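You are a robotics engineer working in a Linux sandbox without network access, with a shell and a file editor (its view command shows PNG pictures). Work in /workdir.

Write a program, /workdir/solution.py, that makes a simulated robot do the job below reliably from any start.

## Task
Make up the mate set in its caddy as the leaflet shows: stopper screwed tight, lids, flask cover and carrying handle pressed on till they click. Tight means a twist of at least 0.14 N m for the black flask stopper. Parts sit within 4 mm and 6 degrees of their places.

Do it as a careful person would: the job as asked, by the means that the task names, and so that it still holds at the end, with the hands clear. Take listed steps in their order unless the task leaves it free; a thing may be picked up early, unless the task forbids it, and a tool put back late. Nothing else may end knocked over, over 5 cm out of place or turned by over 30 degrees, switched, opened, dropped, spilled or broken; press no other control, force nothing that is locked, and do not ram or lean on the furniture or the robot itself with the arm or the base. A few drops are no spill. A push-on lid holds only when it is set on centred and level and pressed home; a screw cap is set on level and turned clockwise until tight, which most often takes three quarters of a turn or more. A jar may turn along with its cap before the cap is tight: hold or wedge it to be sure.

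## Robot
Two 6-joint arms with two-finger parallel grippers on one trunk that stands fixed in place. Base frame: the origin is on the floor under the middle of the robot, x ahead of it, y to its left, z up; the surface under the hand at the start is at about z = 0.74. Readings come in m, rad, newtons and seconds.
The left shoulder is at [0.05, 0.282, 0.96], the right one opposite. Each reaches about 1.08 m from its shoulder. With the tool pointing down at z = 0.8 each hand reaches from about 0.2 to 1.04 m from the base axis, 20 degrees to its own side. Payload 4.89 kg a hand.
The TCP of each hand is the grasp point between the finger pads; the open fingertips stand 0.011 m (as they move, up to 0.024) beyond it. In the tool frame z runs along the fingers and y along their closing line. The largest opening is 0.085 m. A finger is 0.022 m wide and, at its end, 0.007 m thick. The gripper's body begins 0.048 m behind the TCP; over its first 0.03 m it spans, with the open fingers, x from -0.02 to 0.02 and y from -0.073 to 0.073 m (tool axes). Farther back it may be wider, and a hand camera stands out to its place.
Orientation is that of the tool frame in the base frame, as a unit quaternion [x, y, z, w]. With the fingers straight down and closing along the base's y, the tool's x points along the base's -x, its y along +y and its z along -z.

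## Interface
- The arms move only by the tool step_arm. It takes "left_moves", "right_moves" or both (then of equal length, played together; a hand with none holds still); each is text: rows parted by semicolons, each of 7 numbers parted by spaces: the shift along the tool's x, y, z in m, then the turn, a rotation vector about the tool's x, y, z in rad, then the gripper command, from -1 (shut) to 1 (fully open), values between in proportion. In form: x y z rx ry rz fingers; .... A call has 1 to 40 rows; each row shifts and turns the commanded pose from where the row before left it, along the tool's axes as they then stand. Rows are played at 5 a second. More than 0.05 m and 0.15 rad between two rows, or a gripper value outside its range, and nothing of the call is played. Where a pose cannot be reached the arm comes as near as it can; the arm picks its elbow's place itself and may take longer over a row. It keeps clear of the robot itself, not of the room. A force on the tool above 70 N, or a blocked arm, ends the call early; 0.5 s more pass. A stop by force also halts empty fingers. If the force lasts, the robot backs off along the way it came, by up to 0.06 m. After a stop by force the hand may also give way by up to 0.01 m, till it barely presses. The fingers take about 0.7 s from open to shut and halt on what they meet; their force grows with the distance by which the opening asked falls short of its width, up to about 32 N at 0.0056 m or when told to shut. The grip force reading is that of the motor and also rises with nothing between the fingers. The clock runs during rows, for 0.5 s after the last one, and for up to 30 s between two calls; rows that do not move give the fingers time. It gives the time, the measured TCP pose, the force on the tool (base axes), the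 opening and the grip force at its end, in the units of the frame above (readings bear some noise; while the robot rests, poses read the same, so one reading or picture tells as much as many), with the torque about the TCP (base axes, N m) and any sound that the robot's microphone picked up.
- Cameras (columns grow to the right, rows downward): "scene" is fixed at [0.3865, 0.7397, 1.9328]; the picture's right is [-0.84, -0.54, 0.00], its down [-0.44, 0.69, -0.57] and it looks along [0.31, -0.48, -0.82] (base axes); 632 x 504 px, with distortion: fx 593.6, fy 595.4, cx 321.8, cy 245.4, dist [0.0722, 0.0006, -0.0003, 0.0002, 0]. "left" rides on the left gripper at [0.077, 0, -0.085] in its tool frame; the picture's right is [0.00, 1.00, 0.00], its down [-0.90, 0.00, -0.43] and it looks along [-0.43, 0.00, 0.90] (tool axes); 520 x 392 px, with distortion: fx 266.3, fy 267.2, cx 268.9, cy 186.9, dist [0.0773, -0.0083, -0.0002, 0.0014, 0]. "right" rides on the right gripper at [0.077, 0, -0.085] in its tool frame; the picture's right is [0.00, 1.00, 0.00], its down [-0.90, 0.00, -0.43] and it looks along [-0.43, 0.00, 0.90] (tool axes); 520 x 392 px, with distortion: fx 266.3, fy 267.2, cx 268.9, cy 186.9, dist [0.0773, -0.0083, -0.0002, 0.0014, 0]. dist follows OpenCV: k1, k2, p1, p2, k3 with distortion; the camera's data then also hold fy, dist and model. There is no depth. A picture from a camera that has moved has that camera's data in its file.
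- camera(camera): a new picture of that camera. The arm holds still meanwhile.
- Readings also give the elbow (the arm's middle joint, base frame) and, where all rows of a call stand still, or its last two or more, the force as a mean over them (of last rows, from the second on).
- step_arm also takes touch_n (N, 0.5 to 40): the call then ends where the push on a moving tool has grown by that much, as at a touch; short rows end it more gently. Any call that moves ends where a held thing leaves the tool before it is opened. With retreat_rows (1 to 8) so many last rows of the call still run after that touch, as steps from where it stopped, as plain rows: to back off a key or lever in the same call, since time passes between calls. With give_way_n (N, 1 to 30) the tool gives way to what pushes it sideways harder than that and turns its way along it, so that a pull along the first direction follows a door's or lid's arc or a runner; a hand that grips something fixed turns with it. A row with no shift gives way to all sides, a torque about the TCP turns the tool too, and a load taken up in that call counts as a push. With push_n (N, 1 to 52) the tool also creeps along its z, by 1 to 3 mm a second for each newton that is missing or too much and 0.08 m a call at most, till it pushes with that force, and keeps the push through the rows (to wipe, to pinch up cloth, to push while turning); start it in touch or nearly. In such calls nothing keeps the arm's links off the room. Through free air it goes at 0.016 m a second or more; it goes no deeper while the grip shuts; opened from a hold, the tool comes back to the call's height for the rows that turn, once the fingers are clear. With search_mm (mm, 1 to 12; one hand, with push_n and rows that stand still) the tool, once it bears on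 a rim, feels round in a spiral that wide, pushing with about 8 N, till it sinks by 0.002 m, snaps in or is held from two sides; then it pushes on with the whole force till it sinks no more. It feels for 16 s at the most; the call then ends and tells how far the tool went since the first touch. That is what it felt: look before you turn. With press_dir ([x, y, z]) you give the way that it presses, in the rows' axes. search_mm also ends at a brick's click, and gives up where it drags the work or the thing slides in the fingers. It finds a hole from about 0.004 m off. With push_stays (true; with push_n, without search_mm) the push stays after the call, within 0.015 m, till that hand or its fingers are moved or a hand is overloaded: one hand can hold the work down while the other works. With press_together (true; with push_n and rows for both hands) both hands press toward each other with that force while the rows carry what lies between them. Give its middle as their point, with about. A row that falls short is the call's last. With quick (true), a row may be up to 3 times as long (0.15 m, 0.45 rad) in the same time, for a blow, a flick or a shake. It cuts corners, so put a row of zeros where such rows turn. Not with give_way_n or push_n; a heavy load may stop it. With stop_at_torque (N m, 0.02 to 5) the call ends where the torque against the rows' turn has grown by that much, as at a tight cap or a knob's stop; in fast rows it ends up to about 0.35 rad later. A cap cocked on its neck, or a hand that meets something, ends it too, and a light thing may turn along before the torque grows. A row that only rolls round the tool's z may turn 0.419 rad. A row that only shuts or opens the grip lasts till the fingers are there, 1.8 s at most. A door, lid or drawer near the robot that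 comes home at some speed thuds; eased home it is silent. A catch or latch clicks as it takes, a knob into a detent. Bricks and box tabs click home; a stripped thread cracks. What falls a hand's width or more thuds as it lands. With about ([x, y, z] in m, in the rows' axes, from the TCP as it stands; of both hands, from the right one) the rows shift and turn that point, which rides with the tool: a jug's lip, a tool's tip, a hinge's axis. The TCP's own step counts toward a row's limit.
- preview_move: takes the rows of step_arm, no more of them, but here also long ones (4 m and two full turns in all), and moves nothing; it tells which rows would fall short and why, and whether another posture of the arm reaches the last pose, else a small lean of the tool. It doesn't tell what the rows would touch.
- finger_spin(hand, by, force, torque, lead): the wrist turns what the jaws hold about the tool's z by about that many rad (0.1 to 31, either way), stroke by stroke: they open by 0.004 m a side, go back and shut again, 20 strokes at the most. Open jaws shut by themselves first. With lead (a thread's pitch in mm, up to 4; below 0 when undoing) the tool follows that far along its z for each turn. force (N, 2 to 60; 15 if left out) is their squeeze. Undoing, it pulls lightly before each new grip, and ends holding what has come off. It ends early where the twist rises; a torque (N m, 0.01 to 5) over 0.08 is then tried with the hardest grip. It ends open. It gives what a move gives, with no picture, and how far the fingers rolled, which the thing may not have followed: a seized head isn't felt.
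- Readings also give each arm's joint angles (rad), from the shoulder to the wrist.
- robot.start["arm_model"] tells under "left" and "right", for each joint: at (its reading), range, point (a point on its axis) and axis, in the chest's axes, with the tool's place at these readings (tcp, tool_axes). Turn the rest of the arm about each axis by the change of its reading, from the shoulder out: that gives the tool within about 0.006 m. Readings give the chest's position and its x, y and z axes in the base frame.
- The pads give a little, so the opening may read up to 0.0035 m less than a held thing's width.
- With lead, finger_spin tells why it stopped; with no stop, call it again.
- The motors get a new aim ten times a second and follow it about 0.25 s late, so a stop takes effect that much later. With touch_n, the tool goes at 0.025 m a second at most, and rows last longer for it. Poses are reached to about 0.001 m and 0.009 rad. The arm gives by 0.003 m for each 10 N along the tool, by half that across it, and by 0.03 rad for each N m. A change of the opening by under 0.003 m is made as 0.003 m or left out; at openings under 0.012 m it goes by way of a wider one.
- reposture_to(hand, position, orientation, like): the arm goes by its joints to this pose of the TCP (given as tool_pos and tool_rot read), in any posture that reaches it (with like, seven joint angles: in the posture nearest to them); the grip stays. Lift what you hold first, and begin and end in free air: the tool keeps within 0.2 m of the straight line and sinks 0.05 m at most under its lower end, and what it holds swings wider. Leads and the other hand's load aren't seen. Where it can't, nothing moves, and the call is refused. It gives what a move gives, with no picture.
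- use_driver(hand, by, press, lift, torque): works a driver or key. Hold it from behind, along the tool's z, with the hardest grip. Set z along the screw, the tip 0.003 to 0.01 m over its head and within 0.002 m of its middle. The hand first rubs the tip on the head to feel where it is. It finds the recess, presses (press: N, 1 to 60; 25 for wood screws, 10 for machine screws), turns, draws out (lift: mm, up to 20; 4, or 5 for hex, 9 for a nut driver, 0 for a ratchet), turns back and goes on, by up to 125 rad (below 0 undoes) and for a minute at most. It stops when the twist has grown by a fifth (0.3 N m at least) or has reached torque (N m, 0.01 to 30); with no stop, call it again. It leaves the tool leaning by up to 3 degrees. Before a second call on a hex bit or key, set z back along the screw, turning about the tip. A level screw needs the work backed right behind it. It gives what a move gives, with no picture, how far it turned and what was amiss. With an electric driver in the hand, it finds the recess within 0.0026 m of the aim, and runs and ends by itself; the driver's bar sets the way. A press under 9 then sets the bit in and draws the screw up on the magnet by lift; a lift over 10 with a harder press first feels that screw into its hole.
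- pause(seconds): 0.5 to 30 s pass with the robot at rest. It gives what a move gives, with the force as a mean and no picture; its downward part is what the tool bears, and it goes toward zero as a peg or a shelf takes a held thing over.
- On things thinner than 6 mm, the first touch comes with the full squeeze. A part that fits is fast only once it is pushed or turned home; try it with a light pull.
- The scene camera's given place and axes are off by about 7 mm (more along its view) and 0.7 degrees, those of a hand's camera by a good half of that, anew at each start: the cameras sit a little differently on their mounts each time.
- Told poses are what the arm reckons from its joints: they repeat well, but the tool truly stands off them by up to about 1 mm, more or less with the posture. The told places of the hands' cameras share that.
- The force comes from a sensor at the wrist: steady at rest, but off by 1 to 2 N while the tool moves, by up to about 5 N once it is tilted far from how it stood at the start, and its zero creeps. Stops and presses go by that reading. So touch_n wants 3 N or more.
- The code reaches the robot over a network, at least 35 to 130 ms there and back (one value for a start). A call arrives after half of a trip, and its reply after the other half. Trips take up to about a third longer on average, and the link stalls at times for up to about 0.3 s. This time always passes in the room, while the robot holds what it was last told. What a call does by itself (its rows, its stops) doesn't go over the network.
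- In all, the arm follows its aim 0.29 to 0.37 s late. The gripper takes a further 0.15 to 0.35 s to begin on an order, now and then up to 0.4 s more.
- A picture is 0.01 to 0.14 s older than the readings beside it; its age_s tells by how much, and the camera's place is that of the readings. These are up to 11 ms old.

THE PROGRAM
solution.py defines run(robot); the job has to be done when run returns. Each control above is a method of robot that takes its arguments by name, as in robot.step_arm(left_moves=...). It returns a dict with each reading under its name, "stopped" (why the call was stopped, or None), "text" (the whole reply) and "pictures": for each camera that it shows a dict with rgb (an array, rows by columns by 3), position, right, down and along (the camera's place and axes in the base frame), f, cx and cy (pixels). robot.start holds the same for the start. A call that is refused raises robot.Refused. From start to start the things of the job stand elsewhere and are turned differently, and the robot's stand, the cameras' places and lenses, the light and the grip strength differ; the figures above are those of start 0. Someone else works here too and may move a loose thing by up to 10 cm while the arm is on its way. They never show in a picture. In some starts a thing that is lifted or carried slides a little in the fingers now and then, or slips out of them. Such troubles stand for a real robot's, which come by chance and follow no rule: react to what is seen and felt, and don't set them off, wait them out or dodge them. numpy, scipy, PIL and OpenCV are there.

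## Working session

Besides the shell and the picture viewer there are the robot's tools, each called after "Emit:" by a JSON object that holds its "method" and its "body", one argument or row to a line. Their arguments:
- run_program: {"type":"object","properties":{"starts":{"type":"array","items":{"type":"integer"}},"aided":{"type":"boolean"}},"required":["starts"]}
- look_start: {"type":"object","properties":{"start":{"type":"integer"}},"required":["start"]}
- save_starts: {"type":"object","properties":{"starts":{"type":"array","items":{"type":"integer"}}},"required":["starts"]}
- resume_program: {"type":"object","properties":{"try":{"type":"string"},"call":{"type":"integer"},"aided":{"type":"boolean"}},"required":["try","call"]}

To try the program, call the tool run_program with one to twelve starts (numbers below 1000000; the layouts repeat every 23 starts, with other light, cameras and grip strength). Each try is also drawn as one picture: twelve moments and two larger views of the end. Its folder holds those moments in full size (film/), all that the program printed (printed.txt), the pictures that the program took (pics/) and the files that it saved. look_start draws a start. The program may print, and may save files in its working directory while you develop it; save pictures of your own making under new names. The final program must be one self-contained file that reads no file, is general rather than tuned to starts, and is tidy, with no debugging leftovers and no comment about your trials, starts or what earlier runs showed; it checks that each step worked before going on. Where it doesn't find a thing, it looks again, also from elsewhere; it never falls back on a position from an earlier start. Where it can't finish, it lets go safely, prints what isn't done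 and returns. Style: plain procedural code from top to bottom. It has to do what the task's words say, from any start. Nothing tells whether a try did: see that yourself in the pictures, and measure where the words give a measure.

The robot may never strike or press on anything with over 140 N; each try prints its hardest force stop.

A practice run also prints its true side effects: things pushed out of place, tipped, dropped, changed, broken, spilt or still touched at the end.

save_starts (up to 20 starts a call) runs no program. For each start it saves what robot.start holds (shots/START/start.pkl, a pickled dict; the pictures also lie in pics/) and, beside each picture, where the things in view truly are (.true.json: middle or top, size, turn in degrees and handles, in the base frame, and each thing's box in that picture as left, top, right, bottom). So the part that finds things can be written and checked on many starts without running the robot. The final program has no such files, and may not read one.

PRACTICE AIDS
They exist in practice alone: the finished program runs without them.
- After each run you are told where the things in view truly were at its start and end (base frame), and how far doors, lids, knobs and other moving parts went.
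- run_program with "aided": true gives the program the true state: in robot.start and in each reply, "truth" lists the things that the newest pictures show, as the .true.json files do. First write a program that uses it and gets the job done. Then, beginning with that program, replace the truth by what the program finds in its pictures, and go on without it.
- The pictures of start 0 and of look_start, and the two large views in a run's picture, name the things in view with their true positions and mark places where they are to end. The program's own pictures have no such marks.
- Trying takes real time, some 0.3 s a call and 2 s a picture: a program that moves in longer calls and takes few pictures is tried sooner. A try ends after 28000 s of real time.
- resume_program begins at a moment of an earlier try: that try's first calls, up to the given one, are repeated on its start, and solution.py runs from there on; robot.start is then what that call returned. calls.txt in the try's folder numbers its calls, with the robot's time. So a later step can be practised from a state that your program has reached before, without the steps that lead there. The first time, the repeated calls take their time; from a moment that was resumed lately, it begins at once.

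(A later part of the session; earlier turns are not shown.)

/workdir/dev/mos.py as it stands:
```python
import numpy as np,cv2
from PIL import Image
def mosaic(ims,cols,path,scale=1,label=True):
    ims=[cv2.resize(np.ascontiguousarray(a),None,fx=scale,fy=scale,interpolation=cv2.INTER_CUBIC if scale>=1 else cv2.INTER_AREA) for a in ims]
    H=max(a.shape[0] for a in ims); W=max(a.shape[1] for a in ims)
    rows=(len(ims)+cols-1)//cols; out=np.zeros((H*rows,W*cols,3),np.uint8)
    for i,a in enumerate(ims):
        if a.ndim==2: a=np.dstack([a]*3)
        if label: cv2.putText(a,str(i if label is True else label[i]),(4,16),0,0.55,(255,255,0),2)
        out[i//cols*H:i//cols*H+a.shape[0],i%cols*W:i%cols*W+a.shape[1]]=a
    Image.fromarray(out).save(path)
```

```bash
cd /workdir; cat dev/p3_parts.py dev/p4_arm.py
```

```text
# ---------------------------------------------------------------- the set and its surroundings

DIVIDERS = ('divider 1', 'divider 2', 'divider 3')
POURERS = ('pourer 1', 'pourer 2')


def caddy_model():
    slots = (-68, 0, 68)
    walls = [box((-140.6, 140.6), (31 * s, 40 * s), (0, 46), 'brown') for s in BOTH]
    walls += [box((133 * s, 140.6 * s), (-40, 40), (0, 46), 'brown') for s in BOTH]
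    tubes = [drum(3, 56, 10.6, 'dark', 'b', x=68 * s, y=-50) for s in BOTH]
    tubes += [drum(15, 46, 7.8, 'steel', 'b', x=147.8 * s) for s in BOTH]
    edges = [cage((-140.6, 140.6), (-39.8, 39.8), (0, 46)), frame((-133, 133), (-31, 31), 46)]
    edges += [ring([68 * s, -50, 56], 9.1) for s in BOTH] + [ring([147.8 * s, 0, 46], 5.6) for s in BOTH]
    edges += [line([x + 4.5 * k, 31.5 * s, 46], [x + 4.5 * k, 34.5 * s, 46], 1.5) for x in slots for k in BOTH for s in BOTH]
    return model(tubes, walls + [box((-133, 133), (-31, 31), (0, 6), 'brown')], edges, kind='caddy', size=0.04)


def left_board_model():
    stands = [drum(0, 38, 11.5, 'pine', 'b', x=110, y=y) for y in (20, 80)] + [drum(0, 16, 17.2, 'pine', 'b', x=-90)]
    cleats = [box((x + 3.5 * s, x + 9 * s), (-90, -60), (0, 10), 'pine') for x in (10, 55, 100) for s in BOTH]
    return model(stands, [box((-139.6, 139.6), (-124.6, 124.6), (-11, 0), 'pine')] + cleats,
                 [frame((-139.6, 139.6), (-124.6, 124.6), 0)], kind='board', size=0.12)


def right_board_model():
    stands = [drum(0, 27, 8.8, 'pine', 'b', x=148 * s, y=-100) for s in BOTH]
    return model(stands, [box((-159.6, 159.6), (-119.7, 119.7), (-11, 0), 'pine')],
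                 [frame((-159.6, 159.6), (-119.7, 119.7), 0)], kind='board', size=0.12)


def handle_model():
    rods = [rod([148 * s, 0, 0], [148 * s, 0, 190.5], 3.9, 'steel') for s in BOTH]
    rods += [rod([148 * s, 0, 190.5], [134.5 * s, 0, 204], 3.9, 'steel') for s in BOTH]
    rods += [rod([134.5 * s, 0, 204], [48 * s, 0, 204], 3.9, 'steel') for s in BOTH]
    return model(rods + [rod([-48, 0, 204], [48, 0, 204], 9.9, 'brown', 'ab')], kind='arch', size=0.01)


def tin_model(colour):
    return model([drum(0, 64.5, 27.6, colour, caps='a'), drum(64.5, 76, 25, 'steel', 'b')],
                 edges=[ring([0, 0, 76], 22.7)], kind='round', size=0.027, colour=colour)


def cap_model(radius, height, top, colour):
    return model([drum(0, height - 1.5, radius, colour, 'a'), drum(height - 1.5, height, top, colour, 'b', 'b')],
                 kind='round', size=0.02, colour=colour)


MODELS = {
    'table': model(boxes=[box((600, 1400), (-1000, 1000), (-50, 0))]),
    'unseen': model(boxes=[box((600, 1400), (-1000, 1000), (0, 260))]),
    'beyond': model(boxes=[box((-200, 240), (-450, -150), (-11, 110))]),
    'leaflet': model(boxes=[box((0, 2), (-210, 210), (0, 297), 'white'), box((2, 40), (-205, 205), (25, 290), 'white')],
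                     edges=[cage((0, 0.1), (-210, 210), (0, 297), 10)], kind='leaflet', size=0.1, colour='white'),
    'left board': dict(left_board_model(), colour='pine'),
    'right board': dict(right_board_model(), colour='pine'),
    'caddy': dict(caddy_model(), colour='brown'),
    'flask': model([drum(0, 128, 27.6, 'blue', caps='a'), drum(128, 142, 24.2, 'steel', 'b')],
                   edges=[ring([0, 0, 142], 15.7)], kind='round', size=0.027, colour='blue'),
    'green tin': tin_model('green'),
    'red tin': tin_model('red'),
    'mate': model([drum(0, 66, 27.6, 'brown', 'a', 'a'), drum(66, 80, 28.2, 'steel')],
                  edges=[ring([0, 0, 80], 23.7)], kind='round', size=0.027, colour='brown'),
    'stopper': model([drum(0, 14, 14, 'black', 'a', 'a'), drum(14, 28.5, 20, 'black', caps='ab')],
                     kind='round', size=0.014, colour='black'),
    'green lid': cap_model(28.4, 36, 28.3, 'green'),
    'red lid': cap_model(28.4, 36, 28.3, 'red'),
    'cover': cap_model(27.6, 40, 26.6, 'steel'),
    'straw': model([drum(0, 150, 3.3, 'steel', 'b')], kind='round', size=0.003, colour='steel'),
    'brush': model([drum(0, 40, 6.5, 'white'), drum(40, 60, 1, 'steel', ''), drum(60, 123, 5.8, 'yellow', '')],
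                   kind='round', size=0.005, colour='yellow'),
    'handle': dict(handle_model(), colour='brown'),
}
MODELS.update(dict.fromkeys(DIVIDERS, model(
    boxes=[box((-3, 3), (-34.3, 34.3), (0, 66), 'brown')], edges=[cage((-3, 3), (-34.3, 34.3), (0, 66))],
    kind='plate', size=0.01, colour='brown')))
MODELS.update(dict.fromkeys(POURERS, model(
    [drum(0, 8.2, 20.4, 'white', 'a'), drum(8.2, 10.5, 24.4, 'white', 'b', 'b'), drum(10.5, 26, 8.8, 'white', 'b')],
    edges=[ring([0, 0, 26], 5.7)], kind='round', size=0.014, colour='white')))


# ---------------------------------------------------------------- the arms: what they reach and what they would touch

UPPER_ARM, FOREARM, SIDESTEP, WRIST, HAND = 0.425, 0.392, 0.134, 0.1, 0.242
LOWEST = np.array([-2.9, -1.6, 0.22, -1.1, 0.45, -2.92])
HIGHEST = np.array([2.9, 1.9, 2.7, 4.7, 2.7, 2.92])
WIDEST = 0.085
CAMERA = pose([0.077, 0, -0.085]) @ turn(-Y * 0.445) @ turn(Z * np.pi / 2)
HANDS = ('left', 'right')

arms = {}       # hand: its pose, opening, forces, camera mount and what it holds
world = {}      # name: pose of every thing that is known to rest somewhere


def other(hand):
    return HANDS[hand == 'left']


def dot(a, b):
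    return (a * b).sum(-1)


def facing(at, yaw, lean=0.0):
    """The tool pose with the fingers down, leaning the way that the camera looks."""
    return pose(at) @ turn(Z * yaw) @ turn(Y * (np.pi - lean))


def arm_plane(bearing):
    ahead = np.stack([np.cos(bearing), np.sin(bearing), np.zeros_like(bearing)], -1)
    return ahead, np.cross(Z, ahead)


def joints(hand, poses):
    """The joint angles for a stack of tool poses."""
    side, along = arms[hand]['side'], poses[..., :3, 2]
    wrist = poses[..., :3, 3] - along * HAND - arms[hand]['base']
    out = np.maximum(np.hypot(wrist[..., 0], wrist[..., 1]), SIDESTEP)
    bearing = np.arctan2(wrist[..., 1], wrist[..., 0]) + side * np.arcsin(SIDESTEP / out)
    ahead, left = arm_plane(bearing)
    link = np.cross(along, left)
    link /= np.linalg.norm(link, axis=-1, keepdims=True) + 1e-12
    u, v = dot(wrist - link * WRIST, ahead), (wrist - link * WRIST)[..., 2]
    elbow = np.arccos(np.clip((u * u + v * v - UPPER_ARM ** 2 - FOREARM ** 2) / (2 * UPPER_ARM * FOREARM), -1, 1))
    shoulder = np.arctan2(u, v) - np.arctan2(FOREARM * np.sin(elbow), UPPER_ARM + FOREARM * np.cos(elbow))
    pitch = shoulder + elbow + np.arctan2(link[..., 2], dot(link, ahead))
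    yaw = np.arccos(np.clip(-side * dot(along, left), -1, 1))
    roll = -side * np.arctan2(dot(poses[..., :3, 1], link), -dot(poses[..., :3, 0], link))
    return np.stack([-side * bearing, shoulder, elbow, pitch, yaw, roll], -1)


def reaches(hand, poses):
    q = joints(hand, poses)
    return ((q > LOWEST) & (q < HIGHEST)).all(-1)


def skeleton(hand, q):
    """For a stack of joint angles: the corners of the arm from the shoulder to the wrist, and the tool poses."""
    side, base = arms[hand]['side'], arms[hand]['base']
    ahead, left = arm_plane(-side * q[:, 0])
    shoulder, elbow, pitch, yaw, roll = (q[:, k, None] for k in range(1, 6))
    inward = -side * left * SIDESTEP
    bend = base + UPPER_ARM * (np.sin(shoulder) * ahead + np.cos(shoulder) * Z)
    end = bend + FOREARM * (np.sin(shoulder + elbow) * ahead + np.cos(shoulder + elbow) * Z)
    link = np.cos(pitch - shoulder - elbow) * ahead + np.sin(pitch - shoulder - elbow) * Z
    wrist = end + inward + link * WRIST
    along = np.sin(yaw) * np.cross(left, link) - side * np.cos(yaw) * left
    x = -np.cos(roll) * link + side * np.sin(roll) * np.cross(along, link)
    poses = np.tile(np.eye(4), (len(q), 1, 1))
    poses[:, :3] = np.stack([x, np.cross(along, x), along, wrist + along * HAND], -1)
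    corners = [base + inward, bend + inward, bend, end, end + inward - link * 0.03, wrist, wrist - along * 0.03,
               wrist + along * 0.09]
    return np.stack(corners, 1), poses


def fingertip(width):
    """How far the fingertips stand beyond the TCP."""
    return np.sqrt(0.0575 ** 2 - (width / 2 - 0.0057) ** 2) - 0.033


def gripper_balls(width):
    """Balls (x, y, z, radius) that cover the gripper and its camera."""
    tip, half = fingertip(width) / MM, width / 2 / MM
    finger = [(x, half + 3.5, tip - z, 3.5) for x in (-7.5, -2.5, 2.5, 7.5) for z in (3.5, 9, 15)]
    finger += [(x, half + y, tip, 0) for x in (-11, 11) for y in (0, 7)]
    finger += [(x, half + 7, tip - z, 7) for x in (-6, 6) for z in (16, 24, 32, 40)]
    for x in (-9, 9):
        finger += [(x, half + y, tip - 49, 12) for y in (9, 20)]
        finger += [(x, 13 + (half - 5.5) * k, -77 + (tip + 33) * k, 11) for k in (0.3, 0.65)]
        finger += [(x, 62 + (half - 37) * k, -88 + (tip + 37) * k, 14) for k in (0, 0.35, 0.7)]
    finger += [(x, 24, -84, 21) for x in (-12, 12)]
    body = [(0, 0, -z, 43) for z in (106, 125, 145)] + [(83, 0, -97, 26), (52, 0, -118, 20), (-46, 0, -128, 28)]
    return np.vstack([finger, np.array(finger) * [1, -1, 1, 1], body]) * MM


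def arm_balls(hand, poses, width, load):
    """Middles (pose, ball, 3) and radii of the balls that cover an arm, its gripper and the points of its load."""
    corners = skeleton(hand, joints(hand, poses))[0]
    links = [corners[:, k, None] + (corners[:, k + 1] - corners[:, k])[:, None] * np.linspace(0, 1, count)[:, None]
             for k, count in enumerate((8, 3, 10, 4, 4, 1, 4))]
    balls = gripper_balls(width)
    if load is not None:
        balls = np.vstack([balls, np.c_[load, np.zeros(len(load))]])
    middles = np.concatenate(links + [balls[:, :3] @ poses[:, :3, :3].transpose(0, 2, 1) + poses[:, None, :3, 3]], 1)
    return middles, np.r_[np.full(11, 0.07), np.full(23, 0.055), balls[:, 3]]


def load_of(hand):
    """Points on what the hand holds, in the tool's axes."""
    arm = arms[hand]
    return apply(arm['hold'], MODELS[arm['held']]['hull'][::3]) if arm['held'] else None


def gap_to_things(middles, radii, things):
    """The least distance, up to 0.04 m, of each set of balls from the things (name: pose)."""
    points, sizes = middles.reshape(-1, 3), np.tile(radii, len(middles))
    gaps = np.full(len(points), 0.04)
    for name, T in things.items():
        m = MODELS[name]
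        low, high = apply(T, m['hull']).min(0) - 0.04, apply(T, m['hull']).max(0) + 0.04
        near = np.flatnonzero((points[:, 2] - sizes < high[2]) & (points[:, 1] + sizes > low[1]))
        near = near[((points[near] + sizes[near, None] > low) & (points[near] - sizes[near, None] < high)).all(1)]
        if len(near):
            gaps[near] = np.minimum(gaps[near], distance(m, apply(inverse(T), points[near])) - sizes[near])
    return gaps.reshape(len(middles), -1).min(1)


def clearance(hand, poses, width, load=None, things=None):
    """The least distance of the arm from the room and the other arm at each pose; -1 where it cannot reach."""
    gaps = np.full(len(poses), -1.0)
    within = np.flatnonzero(reaches(hand, poses))
    if len(within):
        middles, radii = arm_balls(hand, poses[within], width, load)
        gaps[within] = gap_to_things(middles, radii, world if things is None else things)
        partner = other(hand)
        theirs, sizes = arm_balls(partner, arms[partner]['at'][None], arms[partner]['width'], load_of(partner))
        for middle, size in zip(theirs[0], sizes):
            if size > 0.006 and np.abs(middles[..., 1] - middle[1]).min() < 0.2:
                apart = (np.linalg.norm(middles - middle, axis=2) - radii - size).min(1)
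                gaps[within] = np.minimum(gaps[within], apart - 0.01)
    return gaps


# ---------------------------------------------------------------- moving

def note_readings(reply):
    for hand, arm in arms.items():
        arm['told'] = pose(reply[hand + '_tool_pos'], Rotation.from_quat(reply[hand + '_tool_rot']).as_matrix())
        arm['at'] = pose(arm['offset']) @ arm['told']
        arm['width'] = min(reply[hand + '_gripper_width'], WIDEST)
        arm['force'], arm['moment'] = np.array(reply[hand + '_force']), np.array(reply[hand + '_moment'])
    return reply


def play(robot, hand, steps, **options):
    """Plays steps (shift and turn in the tool's axes) with the fingers as they were last told."""
    for first in range(0, len(steps), 40):
        rows = '; '.join(' '.join('%.6f' % v for v in [*step, arms[hand]['grip']]) for step in steps[first:first + 40])
        reply = note_readings(robot.step_arm(**{hand + '_moves': rows}, **options))
        if reply['stopped']:
            break
    return reply


def steps_along(poses):
    return [difference(A, B) for A, B in zip(poses, poses[1:])]


def straight(A, B, step=0.04):
    """Poses on the straight way from A to B."""
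    six = difference(A, B)
    count = int(max(np.linalg.norm(six[:3]) / step, np.linalg.norm(six[3:]) / 0.12)) + 1
    return np.array([A @ nudge(six * k) for k in np.linspace(0, 1, count + 1)])


def sweep(hand, A, B, step):
    """Poses on the way from A to B on which every joint turns evenly."""
    first, last = joints(hand, np.array([A, B]))
    for count in range(1, 200):
        poses = skeleton(hand, np.linspace(first, last, count + 1))[1]
        shifts = np.linalg.norm(np.diff(poses[:, :3, 3], axis=0), axis=1)
        turns = np.arccos(np.clip(((poses[1:, :3, :3] * poses[:-1, :3, :3]).sum((1, 2)) - 1) / 2, -1, 1))
        if shifts.max() < step and turns.max() < step * 3:
            break
    return poses


def raised(hand, T, height):
    """The pose straight above T, drawn in towards the shoulder where the arm is too short for that."""
    T = pose(Z * max(height - T[2, 3], 0)) @ T
    inward = unit((arms[hand]['base'] - T[:3, 3]) * [1, 1, 0])
    while joints(hand, T)[2] < LOWEST[2]:
        T = pose(inward * 0.01) @ T
    return T


def route(hand, goal, margin=0.02):
    """The corners of the lowest free way to the goal: up, across and down."""
    start, width, load = arms[hand]['at'], arms[hand]['width'], load_of(hand)
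    ends = np.minimum(clearance(hand, np.array([start, goal]), width, load) - 0.002, margin)
    for needed in (margin, 0.006):
        for height in np.arange(min(start[2, 3], goal[2, 3]), 1.3, 0.03):
            up, down = raised(hand, start, height), raised(hand, goal, height)
            legs = (straight(start, up, 0.01), sweep(hand, up, down, 0.02), straight(down, goal, 0.01))
            if all(clearance(hand, legs[k], width, load).min() >= least
                   for k, least in ((1, needed), (0, min(ends[0], needed)), (2, min(ends[1], needed)))):
                return start, up, down, goal
    raise Trouble('no free way for the %s hand' % hand)


def travel(robot, hand, goal):
    """Goes to the goal round everything that is known."""
    start, up, down, goal = route(hand, goal)
    step = 0.035 if arms[hand]['held'] else 0.047
    way = np.concatenate([straight(start, up, step), sweep(hand, up, down, step), straight(down, goal, step), [goal]])
    reply = play(robot, hand, steps_along(way))
    if reply['stopped'] or np.linalg.norm(arms[hand]['at'][:3, 3] - goal[:3, 3]) > 0.01:
        raise Trouble('the %s hand did not arrive: %s' % (hand, reply['stopped']))


def glide(robot, hand, goal, step=0.03, **options):
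    """Goes straight to the goal; tells why it stopped short, if it did."""
    return play(robot, hand, steps_along(straight(arms[hand]['at'], goal, step)), **options)['stopped']


def set_fingers(robot, hand, width):
    arms[hand]['grip'] = float(np.clip(2 * width / WIDEST - 1, -1, 1))
    play(robot, hand, [np.zeros(6)] * 2)
```

```bash
cd /workdir; cat dev/p5_see.py dev/p6_find.py
```

```text
# ---------------------------------------------------------------- pictures

def make_view(hand, picture):
    """A picture with everything that is needed to draw the models into it."""
    arm = arms[hand]
    u, _, v = np.linalg.svd(np.column_stack([picture['right'], picture['down'], picture['along']]))
    tool = pose(picture['position'], u @ v) @ inverse(CAMERA)
    balls = gripper_balls(arm['width'])
    balls = balls[balls[:, 3] < 0.015]
    view = dict(hand=hand, tool=tool, width=arm['width'], balls=np.c_[apply(tool, balls[:, :3]), balls[:, 3]],
                focus=np.array([picture['f'], picture['fy']]), middle=np.array([picture['cx'], picture['cy']]),
                bend=picture['dist'], loads={a['held']: a['at'] @ a['hold'] for a in arms.values() if a['held']},
                image=cv2.GaussianBlur(picture['rgb'].astype(np.float32), (0, 0), 0.6))
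    view['glare'] = view['image'][..., 0] > 244
    view['image'] *= 160 / table_colour(view)
    return view


def table_colour(view):
    """The colour in which the table top shows; it is the white balance of the picture."""
    points = table_grid(0.012)
    points = points[(points[:, 0] < 1.02) & (np.abs(points[:, 1] - 0.08) < 0.42)] + Z * world['table'][2, 3]
    samples = value_at(view['image'], pixels(view, apply(inverse(camera_of(view)), points[in_sight(view, points, {})])))
    samples = samples[(np.abs(samples / (samples[:, 1:2] + 1) - [1, 1, 0.95]) < 0.11).all(1) & (samples[:, 1] > 60)]
    if len(samples) > 40:
        arms[view['hand']]['white'] = np.median(samples, axis=0)
    return arms[view['hand']]['white']


def table_grid(step):
    return np.stack(np.meshgrid(np.arange(0.61, 1.17, step), np.arange(-0.62, 0.8, step), 0), -1).reshape(-1, 3)


def camera_of(view):
    return view['tool'] @ arms[view['hand']]['camera']


def pixels(view, points):
    """Where points, given in the camera's axes, lie in the picture."""
    depth = np.maximum(points[..., 2], 0.01)
    x, y = points[..., 0] / depth, points[..., 1] / depth
    r = np.minimum(x * x + y * y, 3)
    k1, k2, p1, p2 = view['bend'][:4]
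    gain = 1 + r * (k1 + k2 * r) + 2 * (p1 * y + p2 * x)
    return np.stack([x * gain + p2 * r, y * gain + p1 * r], -1) * view['focus'] + view['middle']


def in_frame(view, spots):
    height, width = view['image'].shape[:2]
    return (spots[..., 0] > 4) & (spots[..., 1] > 4) & (spots[..., 0] < width - 5) & (spots[..., 1] < height - 20)


def in_sight(view, points, things):
    """Which points of the room the view shows, with the fingers and the things (name: pose) in the way."""
    camera = camera_of(view)
    eye, local = camera[:3, 3], apply(inverse(camera), points)
    seen = in_frame(view, pixels(view, local)) & (local[:, 2] > 0.03)
    which = np.flatnonzero(seen)
    if not len(which):
        return seen
    far = np.linalg.norm(points[which] - eye, axis=1, keepdims=True)
    rays = (points[which] - eye) / far

    def passes(middles, radii):
        ahead = rays @ (middles - eye).T
        along = np.minimum(np.maximum(ahead, 0), far)
        return along * (along - 2 * ahead) < radii ** 2 - dot(middles - eye, middles - eye)

    free = ~passes(view['balls'][:, :3], view['balls'][:, 3] + 0.0015).any(1)
    solid = [(MODELS[name], T) for name, T in things.items() if 'kind' in MODELS[name]]
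    close = passes(np.array([apply(T, m['centre']) for m, T in solid]).reshape(-1, 3), np.array([m['reach'] for m, _ in solid]))
    for k in np.flatnonzero(close.any(0)):
        near, back = np.flatnonzero(free & close[:, k]), inverse(solid[k][1])
        free[near] = ~hidden(solid[k][0], apply(back, points[which[near]]), apply(back, eye), -0.0003)
    seen[which] = free
    return seen


def edge_marks(view, m, T, things):
    """The visible edge points of a model: where they are in the room and the picture, and the edges' normals there."""
    camera = camera_of(view)
    points, ways, real = outline(m, apply(inverse(T), camera[:3, 3]))
    if things is not None:
        real &= in_sight(view, apply(T, points), things)
    points, ways = points[real], ways[real]
    local = apply(inverse(camera) @ T, points)
    spots = pixels(view, local)
    ahead = pixels(view, apply(inverse(camera) @ T, points + ways * 1e-4)) - spots
    length = np.linalg.norm(ahead, axis=1)
    keep = length * local[:, 2] / view['focus'][0] > 0.25e-4
    return apply(T, points[keep]), spots[keep], ahead[keep, ::-1] * [1, -1] / length[keep, None]


def nearest_edges(view, spots, normals, span):
    """How far along its normal each spot lies from an edge of the picture, and how clear that edge is (0 to 1)."""
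    if not len(spots):
        return np.zeros(0), np.zeros(0)
    ticks = np.arange(-span - 1, span + 1.01, 0.5)
    across = spots[:, None] + normals[:, None] * ticks[:, None]
    profile = 0
    for shift in (-1.5, 0, 1.5):
        grid = (across + normals[:, None, ::-1] * [-shift, shift]).astype(np.float32)
        profile = profile + cv2.remap(view['image'], grid, None, cv2.INTER_LINEAR, borderMode=cv2.BORDER_REPLICATE) / 3
    slope = np.linalg.norm(profile[:, 2:] - profile[:, :-2], axis=2)
    before, here, after = slope[:, :-2], slope[:, 1:-1], slope[:, 2:]
    merit = ((here >= after) & (here > before)) * np.sqrt(here) * np.exp(-0.5 * (ticks[2:-2] / span) ** 2)
    best = np.arange(len(spots)), merit.argmax(1)
    a, b, c = before[best], here[best], after[best]
    offsets = ticks[2:-2][best[1]] + np.clip(0.25 * (a - c) / np.minimum(a - 2 * b + c, -1e-6), -0.25, 0.25)
    return offsets, (merit[best] > 0) * b * b / (b * b + 100)


def pads_model(width):
    """The edges of the finger pads, which stand at known places in every picture of a hand."""
    tip, half, edges = fingertip(width) / MM, width / 2 / MM, []
    for s in BOTH:
        edges += [line([x, s * (half + y), tip - 35], [x, s * (half + y), tip - 6], 3)
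                  for x, y in ((11.2, 1.5), (11.2, 6.6), (-10.5, -0.1))]
        edges.append(line([11.2, s * (half + 2.3), tip - 38.5], [11.2, s * (half + 6), tip - 38.5], 1))
        edges.append(line([-5, s * half, tip - 1.4], [5, s * half, tip - 1.4], 2))
    return model(edges=edges)


def fit(views, priors, spans=(6, 3, 2), mounts=()):
    """Moves things till their edges meet those of the pictures, and returns their poses.

    priors gives for each name a pose, the axes in which it may be off, and by how much (three shifts, three turns).
    The camera mounts of the hands in mounts are corrected along with them.
    """
    names = list(priors) + list(mounts)
    frames = {name: pose(apply(T, MODELS[name]['centre']), axes[:3, :3]) for name, (T, axes, _) in priors.items()}
    stiffness = np.concatenate([priors[name][2] for name in priors] + [MOUNT_PLAY] * len(mounts)) ** -2.0
    state = np.concatenate([np.zeros(6)] * len(priors) + [difference(CAMERA, arms[hand]['camera']) for hand in mounts]).reshape(-1, 6)

    def poses():
        return {name: F @ nudge(state[k]) @ inverse(F) @ priors[name][0] for k, (name, F) in enumerate(frames.items())}

    for span in spans:
        rows, misses, weights, now = [], [], [], poses()
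        for view in views:
            camera, calibrating = camera_of(view), view['hand'] in mounts
            marks = {name: edge_marks(view, MODELS[name], T, {**world, **view['loads'], **now}) for name, T in now.items()}
            if calibrating:
                marks['pads'] = edge_marks(view, pads_model(view['width']), view['tool'], None)
            for name, (points, spots, normals) in marks.items():
                offsets, clear = nearest_edges(view, spots, normals, span)
                local = apply(inverse(camera), points)
                pull = np.c_[normals, -dot(normals, local[:, :2]) / local[:, 2]] * view['focus'][0] / local[:, 2:]
                row = np.zeros((len(points), len(names), 6))
                if name in frames:
                    own = pull @ camera[:3, :3].T @ frames[name][:3, :3]
                    row[:, names.index(name)] = np.c_[own, np.cross(apply(inverse(frames[name]), points) - state[names.index(name), :3], own)]
                if calibrating:
                    row[:, names.index(view['hand'])] = -np.c_[pull, np.cross(local, pull)]
                rows.append(row.reshape(len(points), 6 * len(names)))
                misses.append(offsets)
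                weights.append(clear)
        rows, misses, weights = np.vstack(rows), np.concatenate(misses), np.concatenate(weights)
        step = np.zeros(state.size)
        for width in (1, 0.6, 0.4, 0.3, 0.3):
            weighted = rows.T * weights / (1 + ((misses - rows @ step) / (span * width)) ** 2) ** 2
            step = np.linalg.solve(weighted @ rows + np.diag(stiffness), weighted @ misses - stiffness * state.ravel())
        state += step.reshape(-1, 6)
        for hand in mounts:
            arms[hand]['camera'] = CAMERA @ nudge(state[names.index(hand)])
    return poses()


PALETTE = [   # as in COLOURS: log brightness, log red / green and log blue / green against the table, and their play
    (-0.05, 0.0, 0.0, 0.25, 0.022, 0.025), (-0.05, 0.22, -0.29, 0.25, 0.05, 0.055), (-0.8, 0.44, -0.33, 0.38, 0.08, 0.14),
    (-0.85, -0.2, 0.29, 0.3, 0.1, 0.1), (-0.6, -0.26, -0.52, 0.4, 0.1, 0.17), (-0.5, 0.95, -0.08, 0.5, 0.2, 0.14),
    (-0.3, 0.29, -1.15, 0.2, 0.06, 0.35), (0.33, 0.05, 0.02, 0.15, 0.04, 0.04), (-1.0, 0.08, 0.0, 0.38, 0.05, 0.05),
    (-0.25, 0.14, -0.12, 0.3, 0.06, 0.09), (-1.4, 0.3, -0.12, 0.3, 0.09, 0.07)]
MOUNT_PLAY = np.array([0.005, 0.005, 0.005, 0.012, 0.012, 0.012])
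FLAT = np.array([0.02, 0.02, 0.0003, 0.001, 0.001, 0.2])
FREE = np.array([0.01, 0.01, 0.01, 0.3, 0.3, 0.3])


def value_at(chart, spots):
    spots = np.rint(spots).astype(int)
    return chart[np.clip(spots[..., 1], 0, chart.shape[0] - 1), np.clip(spots[..., 0], 0, chart.shape[1] - 1)]


def shades(view):
    """For each pixel, how well it suits each of the colours (0 to 1)."""
    if 'shades' not in view:
        r, g, b = np.moveaxis(np.log((view['image'] + 1) / 160), 2, 0)
        warmth = np.where(view['glare'], np.maximum(r - g, 0.8 * (g - b)), r - g)
        features = np.log(view['image'].mean(2) / 160 + 0.01), warmth, b - g
        odds = []
        for shade in PALETTE:
            off = sum(((value - mean) / play) ** 2 for value, mean, play in zip(features, shade[:3], shade[3:]))
            odds.append((1 + off / 4) ** -4 / float(np.sqrt(np.prod(shade[3:]))))
        share = dict(zip(COLOURS, odds / (sum(odds) + 0.002)))
        share['steel'], share['white'] = share['steel'] + share['white'], share['white'] + share['steel'] / 3
        share['dark'], share['brown'] = share['dark'] + share['brown'] + share['black'], share['brown'] + share['dark']
        view['shades'] = np.dstack(list(share.values())).astype(np.float32)
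        local = apply(inverse(camera_of(view)), view['balls'][:, :3])
        sizes = view['balls'][:, 3] / np.maximum(local[:, 2], 0.01) * view['focus'][0]
        fingers = np.zeros(r.shape, np.uint8)
        for spot, size in zip(np.rint(pixels(view, local)).astype(int).tolist(), sizes):
            cv2.circle(fingers, spot, int(size * 1.1 + 4), 1, -1)
        view['shades'][fingers > 0] = 0
    return view['shades']


def ridges(view, blur):
    """For eight directions of the normal, how clear an edge there is near each pixel."""
    if ('ridges', blur) not in view:
        gx, gy = (cv2.Sobel(view['image'], cv2.CV_32F, *d) / 8 for d in ((1, 0), (0, 1)))
        xx, xy, yy = (np.einsum('ijk,ijk->ij', a, b) for a, b in ((gx, gx), (gx, gy), (gy, gy)))
        clear, normal = (xx + yy) / (xx + yy + 100), np.arctan2(2 * xy, xx - yy)
        layers = [cv2.GaussianBlur(clear * np.exp(4.3 * (np.cos(normal - float(a)) - 1)), (0, 0), blur) for a in circle(8)]
        view['ridges', blur] = np.dstack(layers) * blur / 1.2
    return view['ridges', blur]


def ridge_support(view, spots, normals, blur):
    layer = np.rint(np.arctan2(normals[:, 1], normals[:, 0]) * 8 / np.pi).astype(int) % 8
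    chart = ridges(view, blur)
    x, y = (np.clip(np.rint(spots[..., k]).astype(int), 0, chart.shape[1 - k] - 1) for k in (0, 1))
    return np.minimum(chart[y, x, layer], 1)


def find_mount(hand, views):
    """Finds from the finger pads where the camera sits on the hand."""
    arms[hand]['camera'] = CAMERA
    ticks = np.arange(-14, 14.1, 1) * MM
    shifts = np.stack(np.meshgrid(ticks, ticks, ticks[::2]), -1).reshape(-1, 3)
    support = 0
    for view in views:
        points, _, normals = edge_marks(view, pads_model(view['width']), view['tool'], None)
        local = apply(inverse(camera_of(view)), points[::2])
        support = support + ridge_support(view, pixels(view, local - shifts[:, None]), normals[::2], 1.5).mean(1)
    arms[hand]['camera'] = CAMERA @ pose(shifts[support.argmax()])
    fit(views, {}, (3, 2, 2), [hand])


# ---------------------------------------------------------------- finding things

def skin_marks(view, m, T, things):
    """The visible skin points of a model in the room, their colours, and how squarely the camera sees them."""
    points = apply(T, m['skin'])
    rays = camera_of(view)[:3, 3] - points
    square = dot(m['normals'] @ T[:3, :3].T, rays) / np.linalg.norm(rays, axis=1) - 0.15
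    front = np.flatnonzero(square > 0)
    front = front[in_sight(view, points[front], things)]
    return points[front], m['colours'][front], square[front]


def suits(view, points, colours):
    chart, spots = shades(view), np.rint(pixels(view, apply(inverse(camera_of(view)), points))).astype(int)
    match = chart[np.clip(spots[..., 1], 0, chart.shape[0] - 1), np.clip(spots[..., 0], 0, chart.shape[1] - 1), colours]
    return np.where(colours == COLOURS.index('steel'), 0.45 + 0.4 * match, match)


def judge(views, name, T):
    """How well the pictures bear out a thing at that pose.

    Gives the number of its edge points in sight, the share of them that lie on an edge, the share of its skin that
    has the right colour, and the evidence of both together.
    """
    m, edges, matches, weights = MODELS[name], [[]], [[]], [[]]
    for view in views:
        things = {**world, **view['loads'], name: T}
        offsets, clear = nearest_edges(view, *edge_marks(view, m, T, things)[1:], 2)
        edges.append(clear * np.exp(-0.5 * (offsets / 0.9) ** 2))
        points, colours, square = skin_marks(view, m, T, things)
        matches.append(suits(view, points, colours))
        weights.append(square)
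    edges, matches, weights = map(np.concatenate, (edges, matches, weights))
    return dict(count=len(edges), edges=edges.sum() / (len(edges) + 1), colour=(matches @ weights + 1) / (weights.sum() + 2),
                evidence=(edges - 0.35).sum() + 1.5 * (matches - 0.5) @ weights)


def ground(points):
    """The height of the table or of the board on it under each point."""
    heights = np.full(points.shape[:-1], world['table'][2, 3])
    for name in ('left board', 'right board'):
        if name in world:
            local = apply(inverse(world[name]), points)
            heights[(np.abs(local[..., :2]) < MODELS[name]['halves'][0, :2]).all(-1)] = world[name][2, 3]
    return heights


def settle(m, R, point, places):
    """Poses of a model, turned by R, that rest on the ground with that point of the model over each of the places."""
    hull = (m['hull'] - point) @ R[:3, :3].T
    feet = hull[hull[:, 2] < hull[:, 2].min() + 0.012]
    feet = np.vstack([feet[::len(feet) // 40 + 1], feet[feet[:, 2].argmin()]])
    poses = np.tile(R, (len(places), 1, 1))
    poses[:, :3, 3] = places - R[:3, :3] @ point
    poses[:, 2, 3] += (ground(places[:, None] + feet) - places[:, None, 2] - feet[:, 2]).max(1)
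    return poses


def attitudes(m):
    """The ways in which a thing of this kind may stand or lie."""
    def around(count, tilt, span=2 * np.pi):
        return [turn(Z * (a - np.pi) * span / 2 / np.pi) @ turn(tilt) for a in circle(count)]

    if m['kind'] == 'board':
        return around(18, Z * 0, np.pi / 2)
    if m['kind'] == 'leaflet':
        return around(12, Y * 0.52, np.pi / 3)
    if m['kind'] == 'caddy':
        return around(48, Z * 0)
    if m['kind'] == 'plate':
        return around(8, Y * np.pi / 2, np.pi / 2) + around(12, Z * 0, np.pi)
    if m['kind'] == 'arch':
        return around(60, X * np.pi / 2)
    lying = around(int(np.clip(m['reach'] / 0.0025, 12, 36)), Y * np.pi / 2)
    if m['size'] < 0.01:
        return lying
    return [np.eye(4), turn(X * np.pi)] + around(5, Y * 0.33) + (around(8, Y * 1.05) if m['reach'] < 0.04 else []) + lying


def likely_places(name, views, count):
    """Places on the table at which several views show a patch of the thing's colour."""
    m, places = MODELS[name], table_grid(0.006)
    places[:, 2] = ground(places) + min(m['size'], 0.025 if m['kind'] != 'leaflet' else 0.1)
    votes, voters = np.zeros((2, len(places)))
    for view in views:
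        camera = camera_of(view)
        size = m['size'] * view['focus'][0] / (camera[2, 3] - world['table'][2, 3])
        chart = shades(view)[..., COLOURS.index(m['colour'])]
        inner, outer = (cv2.blur(chart, (int(size * k) | 1,) * 2) for k in (1.4, 4))
        backdrop = cv2.blur(shades(view)[..., 0] + shades(view)[..., 1], (int(size * 4) | 1,) * 2)
        spots = pixels(view, apply(inverse(camera), places))
        seen = in_frame(view, spots) & (value_at(shades(view)[..., 0], spots) > 0)
        votes += seen * value_at((inner - 0.8 * outer) * (0.25 + backdrop), spots)
        voters += seen
    votes /= voters + 1
    for known, T in world.items():
        if known != name and MODELS[known].get('kind') != 'board' and known != 'table':
            which = np.flatnonzero(votes > 0.02)
            votes[which[distance(MODELS[known], apply(inverse(T), places[which])) < 0.01]] = 0
    found = []
    while len(found) < count and votes.max() > 0.02:
        peak = place = places[votes.argmax()]
        for _ in range(4):
            weights = (np.linalg.norm(places - place, axis=1) < 0.8 * min(m['reach'], 0.15)) * (votes > 0.4 * votes.max())
            place = weights @ places / weights.sum()
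        found.append(place)
        for spent in (peak, place):
            votes[np.linalg.norm(places - spent, axis=1) < max(0.04, 0.7 * m['reach'])] = 0
    return found


def best_views(views, point, count):
    """The views that show that point, the nearest first."""
    showing = [view for view in views if in_sight(view, point[None] + Z * 0.02, {})[0]]
    return sorted(showing, key=lambda view: np.linalg.norm(camera_of(view)[:3, 3] - point))[:count]


def rough_poses(name, views, place):
    """Tries the thing in every attitude round a place; returns the best pose for each attitude, the best first."""
    m = MODELS[name]
    patch = m['skin'][m['colours'] == COLOURS.index(m['colour'])]
    anchor = patch.mean(0)
    span = np.clip(0.5 * np.linalg.norm(patch - anchor, axis=1).max(), 0.02, 0.06)
    ticks = np.linspace(-span, span, 2 * int(np.clip(span / 0.0039, 4, 9)) + 1)
    places = place + np.stack(np.meshgrid(ticks, ticks, 0), -1).reshape(-1, 3)
    trials = []
    for R in attitudes(m):
        poses = settle(m, R, anchor, places)
        if m['kind'] == 'board':
            poses[:, 2, 3] = world['table'][2, 3] + 0.011
        T, scores = poses[len(poses) // 2], np.zeros(len(poses))
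        shifts = poses[:, None, :3, 3] - T[:3, 3]
        for view in views:
            points, _, normals = edge_marks(view, m, T, {name: T})
            skip = len(points) // 50 + 1
            spots = pixels(view, apply(inverse(camera_of(view)), points[::skip] + shifts))
            scores += (ridge_support(view, spots, normals[::skip], 2 if span < 0.05 else 3) - 0.25).sum(1) * skip
            points, colours, square = skin_marks(view, m, T, {name: T})
            skip = len(points) // 40 + 1
            scores += (suits(view, points[::skip] + shifts, colours[::skip]) - 0.5) @ square[::skip] * skip
        trials.append((scores.max(), poses[scores.argmax()]))
    return [T for _, T in sorted(trials, key=lambda trial: -trial[0])]


def refine(name, views, T, spans=(5, 3, 2, 2)):
    """The pose near T that suits the views best."""
    play = FLAT if MODELS[name]['kind'] in ('board', 'caddy') else FREE
    return fit(views, {name: (T, np.eye(4), play)}, spans)[name]


def convincing(verdict):
    return verdict['count'] > 12 and verdict['edges'] > 0.4 and verdict['colour'] > 0.45


def plausible(name, T):
    """Whether a thing could rest there: on something, and not deep in anything."""
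    m = MODELS[name]
    points = apply(T, m['hull'])
    lowest = (points[:, 2] - ground(points)).min()
    if m['kind'] == 'board':
        return True
    gaps = [distance(MODELS[known], apply(inverse(U), points)) for known, U in world.items()
            if known not in (name, 'table', 'beyond')]
    return (lowest > -0.006 and min([lowest] + [gap.min() for gap in gaps]) < 0.006
            and not any((gap < -0.002).mean() > 0.4 or (m['size'] > 0.01 and np.median(gap) < 0.001) for gap in gaps))


def search(name, views, guesses=()):
    """Looks for a thing in the views, first at the guesses and then everywhere. Notes its pose if it is found."""
    m, found = MODELS[name], []

    def consider(poses, near, spans):
        for T in poses:
            T = refine(name, near, T, spans)
            verdict = judge(near, name, T)
            if convincing(verdict) and plausible(name, T):
                found.append((verdict['evidence'] / len(near), verdict['edges'], T))
        return any(edges > 0.65 for _, edges, _ in found)

    for guess in guesses:
        near = best_views(views, apply(guess, m['centre']), 4)
        if near:
            consider([guess], near, (5, 3, 2, 2))
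    for place in [] if found else likely_places(name, views, 5):
        near = best_views(views, place, 4)
        if near and consider(rough_poses(name, near, place)[:4], near, (9, 6, 3, 2) if m['reach'] > 0.1 else (5, 3, 2, 2)):
            break
    if found:
        world[name] = max(found, key=lambda entry: entry[0])[2]
    return bool(found)
```

```bash
cd /workdir; cat dev/lab.py dev/x3.py dev/t_survey.py dev/all3.sh; cat tr.py
```

```text
# dev helpers: load the sources and saved surveys
import pickle,sys,time,glob,json
sys.path.insert(0,'/workdir/dev'); sys.path.insert(0,'/workdir')
for f in sorted(glob.glob('/workdir/dev/p[0-9]_*.py')): exec(compile(open(f).read(),f,'exec'))
from mos import mosaic
import os
def truth(i):
    d={}
    for c in ['scene','left','right']:
        for t in json.load(open(f'/workdir/shots/{i%23}/pics/000_{c}.true.json'))['things']: d[(t['name'],tuple(t['centre']))]=t
    return list(d.values())
SHORT={'mate caddy':'caddy','caddy divider':'divider','slim blue flask':'flask','small wooden mate':'mate','steel mate straw':'straw','straw brush':'brush','green yerba tin':'green tin','red sugar tin':'red tin','white pourer':'pourer','black flask stopper':'stopper','steel flask cover':'cover','green tin lid':'green lid','red tin lid':'red lid'}
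SURV=[23,24,25,27,29,30,33,34,35,43,44,45]
def load(n):
    D=pickle.load(open(f'/workdir/runs/008_start{n}/views.pkl','rb')); world.clear()
    for hand,side in zip(HANDS,(1,-1)):
        arms[hand]=dict(side=side,base=np.array([0.06,0.42*side,0.96]),grip=1.0,offset=np.zeros(3),held=None,hold=None,camera=CAMERA,width=0.085,at=facing([0.5,0.5*side,1.1],0),white=np.full(3,160.))
    world['table']=pose([0,0,0.74]); V=[]
    for p in D['views'][1:]:
        arms[p['hand']]['width']=p['w']; V.append(make_view(p['hand'],p))
    return V
def overlay(v,things=None,scale=2,crop=None,pads=True):
    im=cv2.resize(np.clip(v['image'],0,255).astype(np.uint8),None,fx=scale,fy=scale,interpolation=cv2.INTER_CUBIC)
    al={**world,**v['loads'],**(things or {})}; S=[]
    for name,T in (things or al).items():
        if 'kind' in MODELS[name]: S.append(edge_marks(v,MODELS[name],T,al)[1])
    if pads: S.append(edge_marks(v,pads_model(v['width']),v['tool'],None)[1])
    S=np.vstack(S)
    for u in S: cv2.circle(im,tuple(np.round(((u+0.5)*scale-0.5)*16).astype(int)),11,(0,255,255),-1,cv2.LINE_AA,4)
    if crop=='auto' and len(S):
        a=np.maximum(S.min(0)-12,0)*scale; b=(S.max(0)+12)*scale; im=im[int(a[1]):int(b[1]),int(a[0]):int(b[0])]
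    elif crop and crop!='auto': im=im[int(crop[1]*scale):int(crop[3]*scale),int(crop[0]*scale):int(crop[2]*scale)]
    return im
def show(ims,cols=2,path='a',label=True): mosaic(ims,cols,f'/workdir/v/{path}.png',label=label)
np.set_printoptions(precision=1,suppress=True,linewidth=170)
exec(open('/workdir/dev/lab.py').read())
R=pickle.load(open('x1.pkl','rb')); out={}
HOME={'divider 1':('left board',10,-75),'divider 2':('left board',55,-75),'divider 3':('left board',100,-75),'straw':('left board',110,20),'brush':('left board',110,80),'handle':('right board',0,-100)}
def report(n,name,V,t):
    if name not in world: return name+' MISSING'
    T=world[name]; c=apply(T,MODELS[name]['centre']); j=judge(best_views(V,c,4),name,T)
    tr=[x for x in truth(n) if SHORT[x['name']]==name.rstrip(' 123')]; s='%s %.0f/%.0f'%(name[:3]+name[-1],j['edges']*100,j['colour']*100)
    if tr:
        x=min(tr,key=lambda x:np.linalg.norm(x['centre']-c)); e=np.linalg.norm(x['centre']-c)*1000; a=np.degrees(angle(T[:3,2],Z))-x['tilt']
        if e>4 or abs(a)>8: s+=' !e%.0f a%.0f'%(e,a)
    return s+(' %.0fs'%t if t>2.5 else '')
for n in [int(a) for a in sys.argv[1:]] or SURV:
    V=load(n); t00=time.time(); L=[]
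    for h in HANDS: arms[h]['camera']=CAMERA@nudge(R[n][1][h])
    for name in ['left board','right board','leaflet','caddy','handle',*DIVIDERS,'straw','brush','flask','mate','green tin','red tin','green lid','red lid','stopper',*POURERS,'cover']:
        t0=time.time(); g=[]
        if name in HOME and HOME[name][0] in world: g=[world[HOME[name][0]]@pose([HOME[name][1]*MM,HOME[name][2]*MM,0])]
        search(name,V,g); L.append(report(n,name,V,time.time()-t0))
        if name=='right board' and name in world: world['beyond']=world[name]
    print(n,'%.0fs'%(time.time()-t00),'; '.join(L)); out[n]=(dict(world),R[n][1])
    pickle.dump(out[n],open(f'/tmp/w{n}.pkl','wb'))
show([overlay(V[i],scale=1.5) for i in (0,3,7,8)])

MODELS={}
import pickle
SURVEY = [(0.72, 0.33, 0, 0, 0.085), (0.84, 0.33, 0, 0.2, 0.085), (0.80, 0.42, 1.4, 0, 0.06), (0.78, 0.30, -1.57, 0, 0.03),
          (0.72, 0.05, -1.3, 0.1, 0.085), (0.78, 0.20, 2.4, 0, 0.085)]
def setup(start):
    for hand, side in zip(HANDS, (1, -1)):
        arms[hand] = dict(side=side, base=np.array(start['chest position']) + [0.06, 0.42 * side, 0], grip=1.0, offset=np.zeros(3), held=None, hold=None)
    note_readings(start)
def spots(hand):
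    s=arms[hand]['side']
    return [(facing([x,0.06+s*y,1.09],s*yaw,lean),w) for x,y,yaw,lean,w in SURVEY]
def run(robot):
    setup(robot.start); out=[]
    for h in HANDS:
        glide(robot,h,raised(h,arms[h]['at'],1.09))
    for h in HANDS:
        travel(robot,h,facing([0.5,0.5*arms[h]['side'],1.1],0))
    p=robot.camera(camera='scene')['pictures']['scene']; p['hand']='scene'; out.append(p)
    for h in HANDS:
        for T,w in spots(h):
            arms[h]['grip']=2*w/WIDEST-1
            travel(robot,h,T)
            p=robot.camera(camera=h)['pictures'][h]; p['hand']=h; p['w']=arms[h]['width']; p['tool']=arms[h]['told']; p['goal']=T; out.append(p)
        if h=='left': travel(robot,h,facing([0.5,0.5*arms[h]['side'],1.1],0))
    pickle.dump(dict(views=out,start={k:v for k,v in robot.start.items() if k!='pictures'}),open('views.pkl','wb'))
export OMP_NUM_THREADS=1 OPENBLAS_NUM_THREADS=1; python x3.py 23 24 25 27 29 30 > /tmp/a & python x3.py 33 34 35 43 44 45 > /tmp/b; wait; cat /tmp/a /tmp/b | python -c "
import sys
for l in sys.stdin:
    p=l.strip().split('; '); print(p[0],[x for x in p[1:] if '!' in x or 'MISS' in x or 0<int(x.split()[1].split('/')[0])<53])"
import json,glob
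def truth(i):
    d={}
    for c in ['scene','left','right']:
        for t in json.load(open(f'shots/{i}/pics/000_{c}.true.json'))['things']:
            d[(t['name'],tuple(t['centre']))]=t
    return list(d.values())
if __name__=='__main__':
    import collections
    by=collections.defaultdict(list)
    for i in range(23):
        for t in truth(i): by[t['name']].append((i,t))
    for n,l in by.items():
        print(n, set(tuple(t['size']) for i,t in l), set(k for i,t in l for k in t))
        print('  '+'; '.join(f"{i}:{t['centre'][0]*1000:.0f},{t['centre'][1]*1000:.0f},{t['centre'][2]*1000:.0f} y{t['yaw']:.0f}"+(f" T{t['tilt']}" if t['tilt'] else '') for i,t in l))
```

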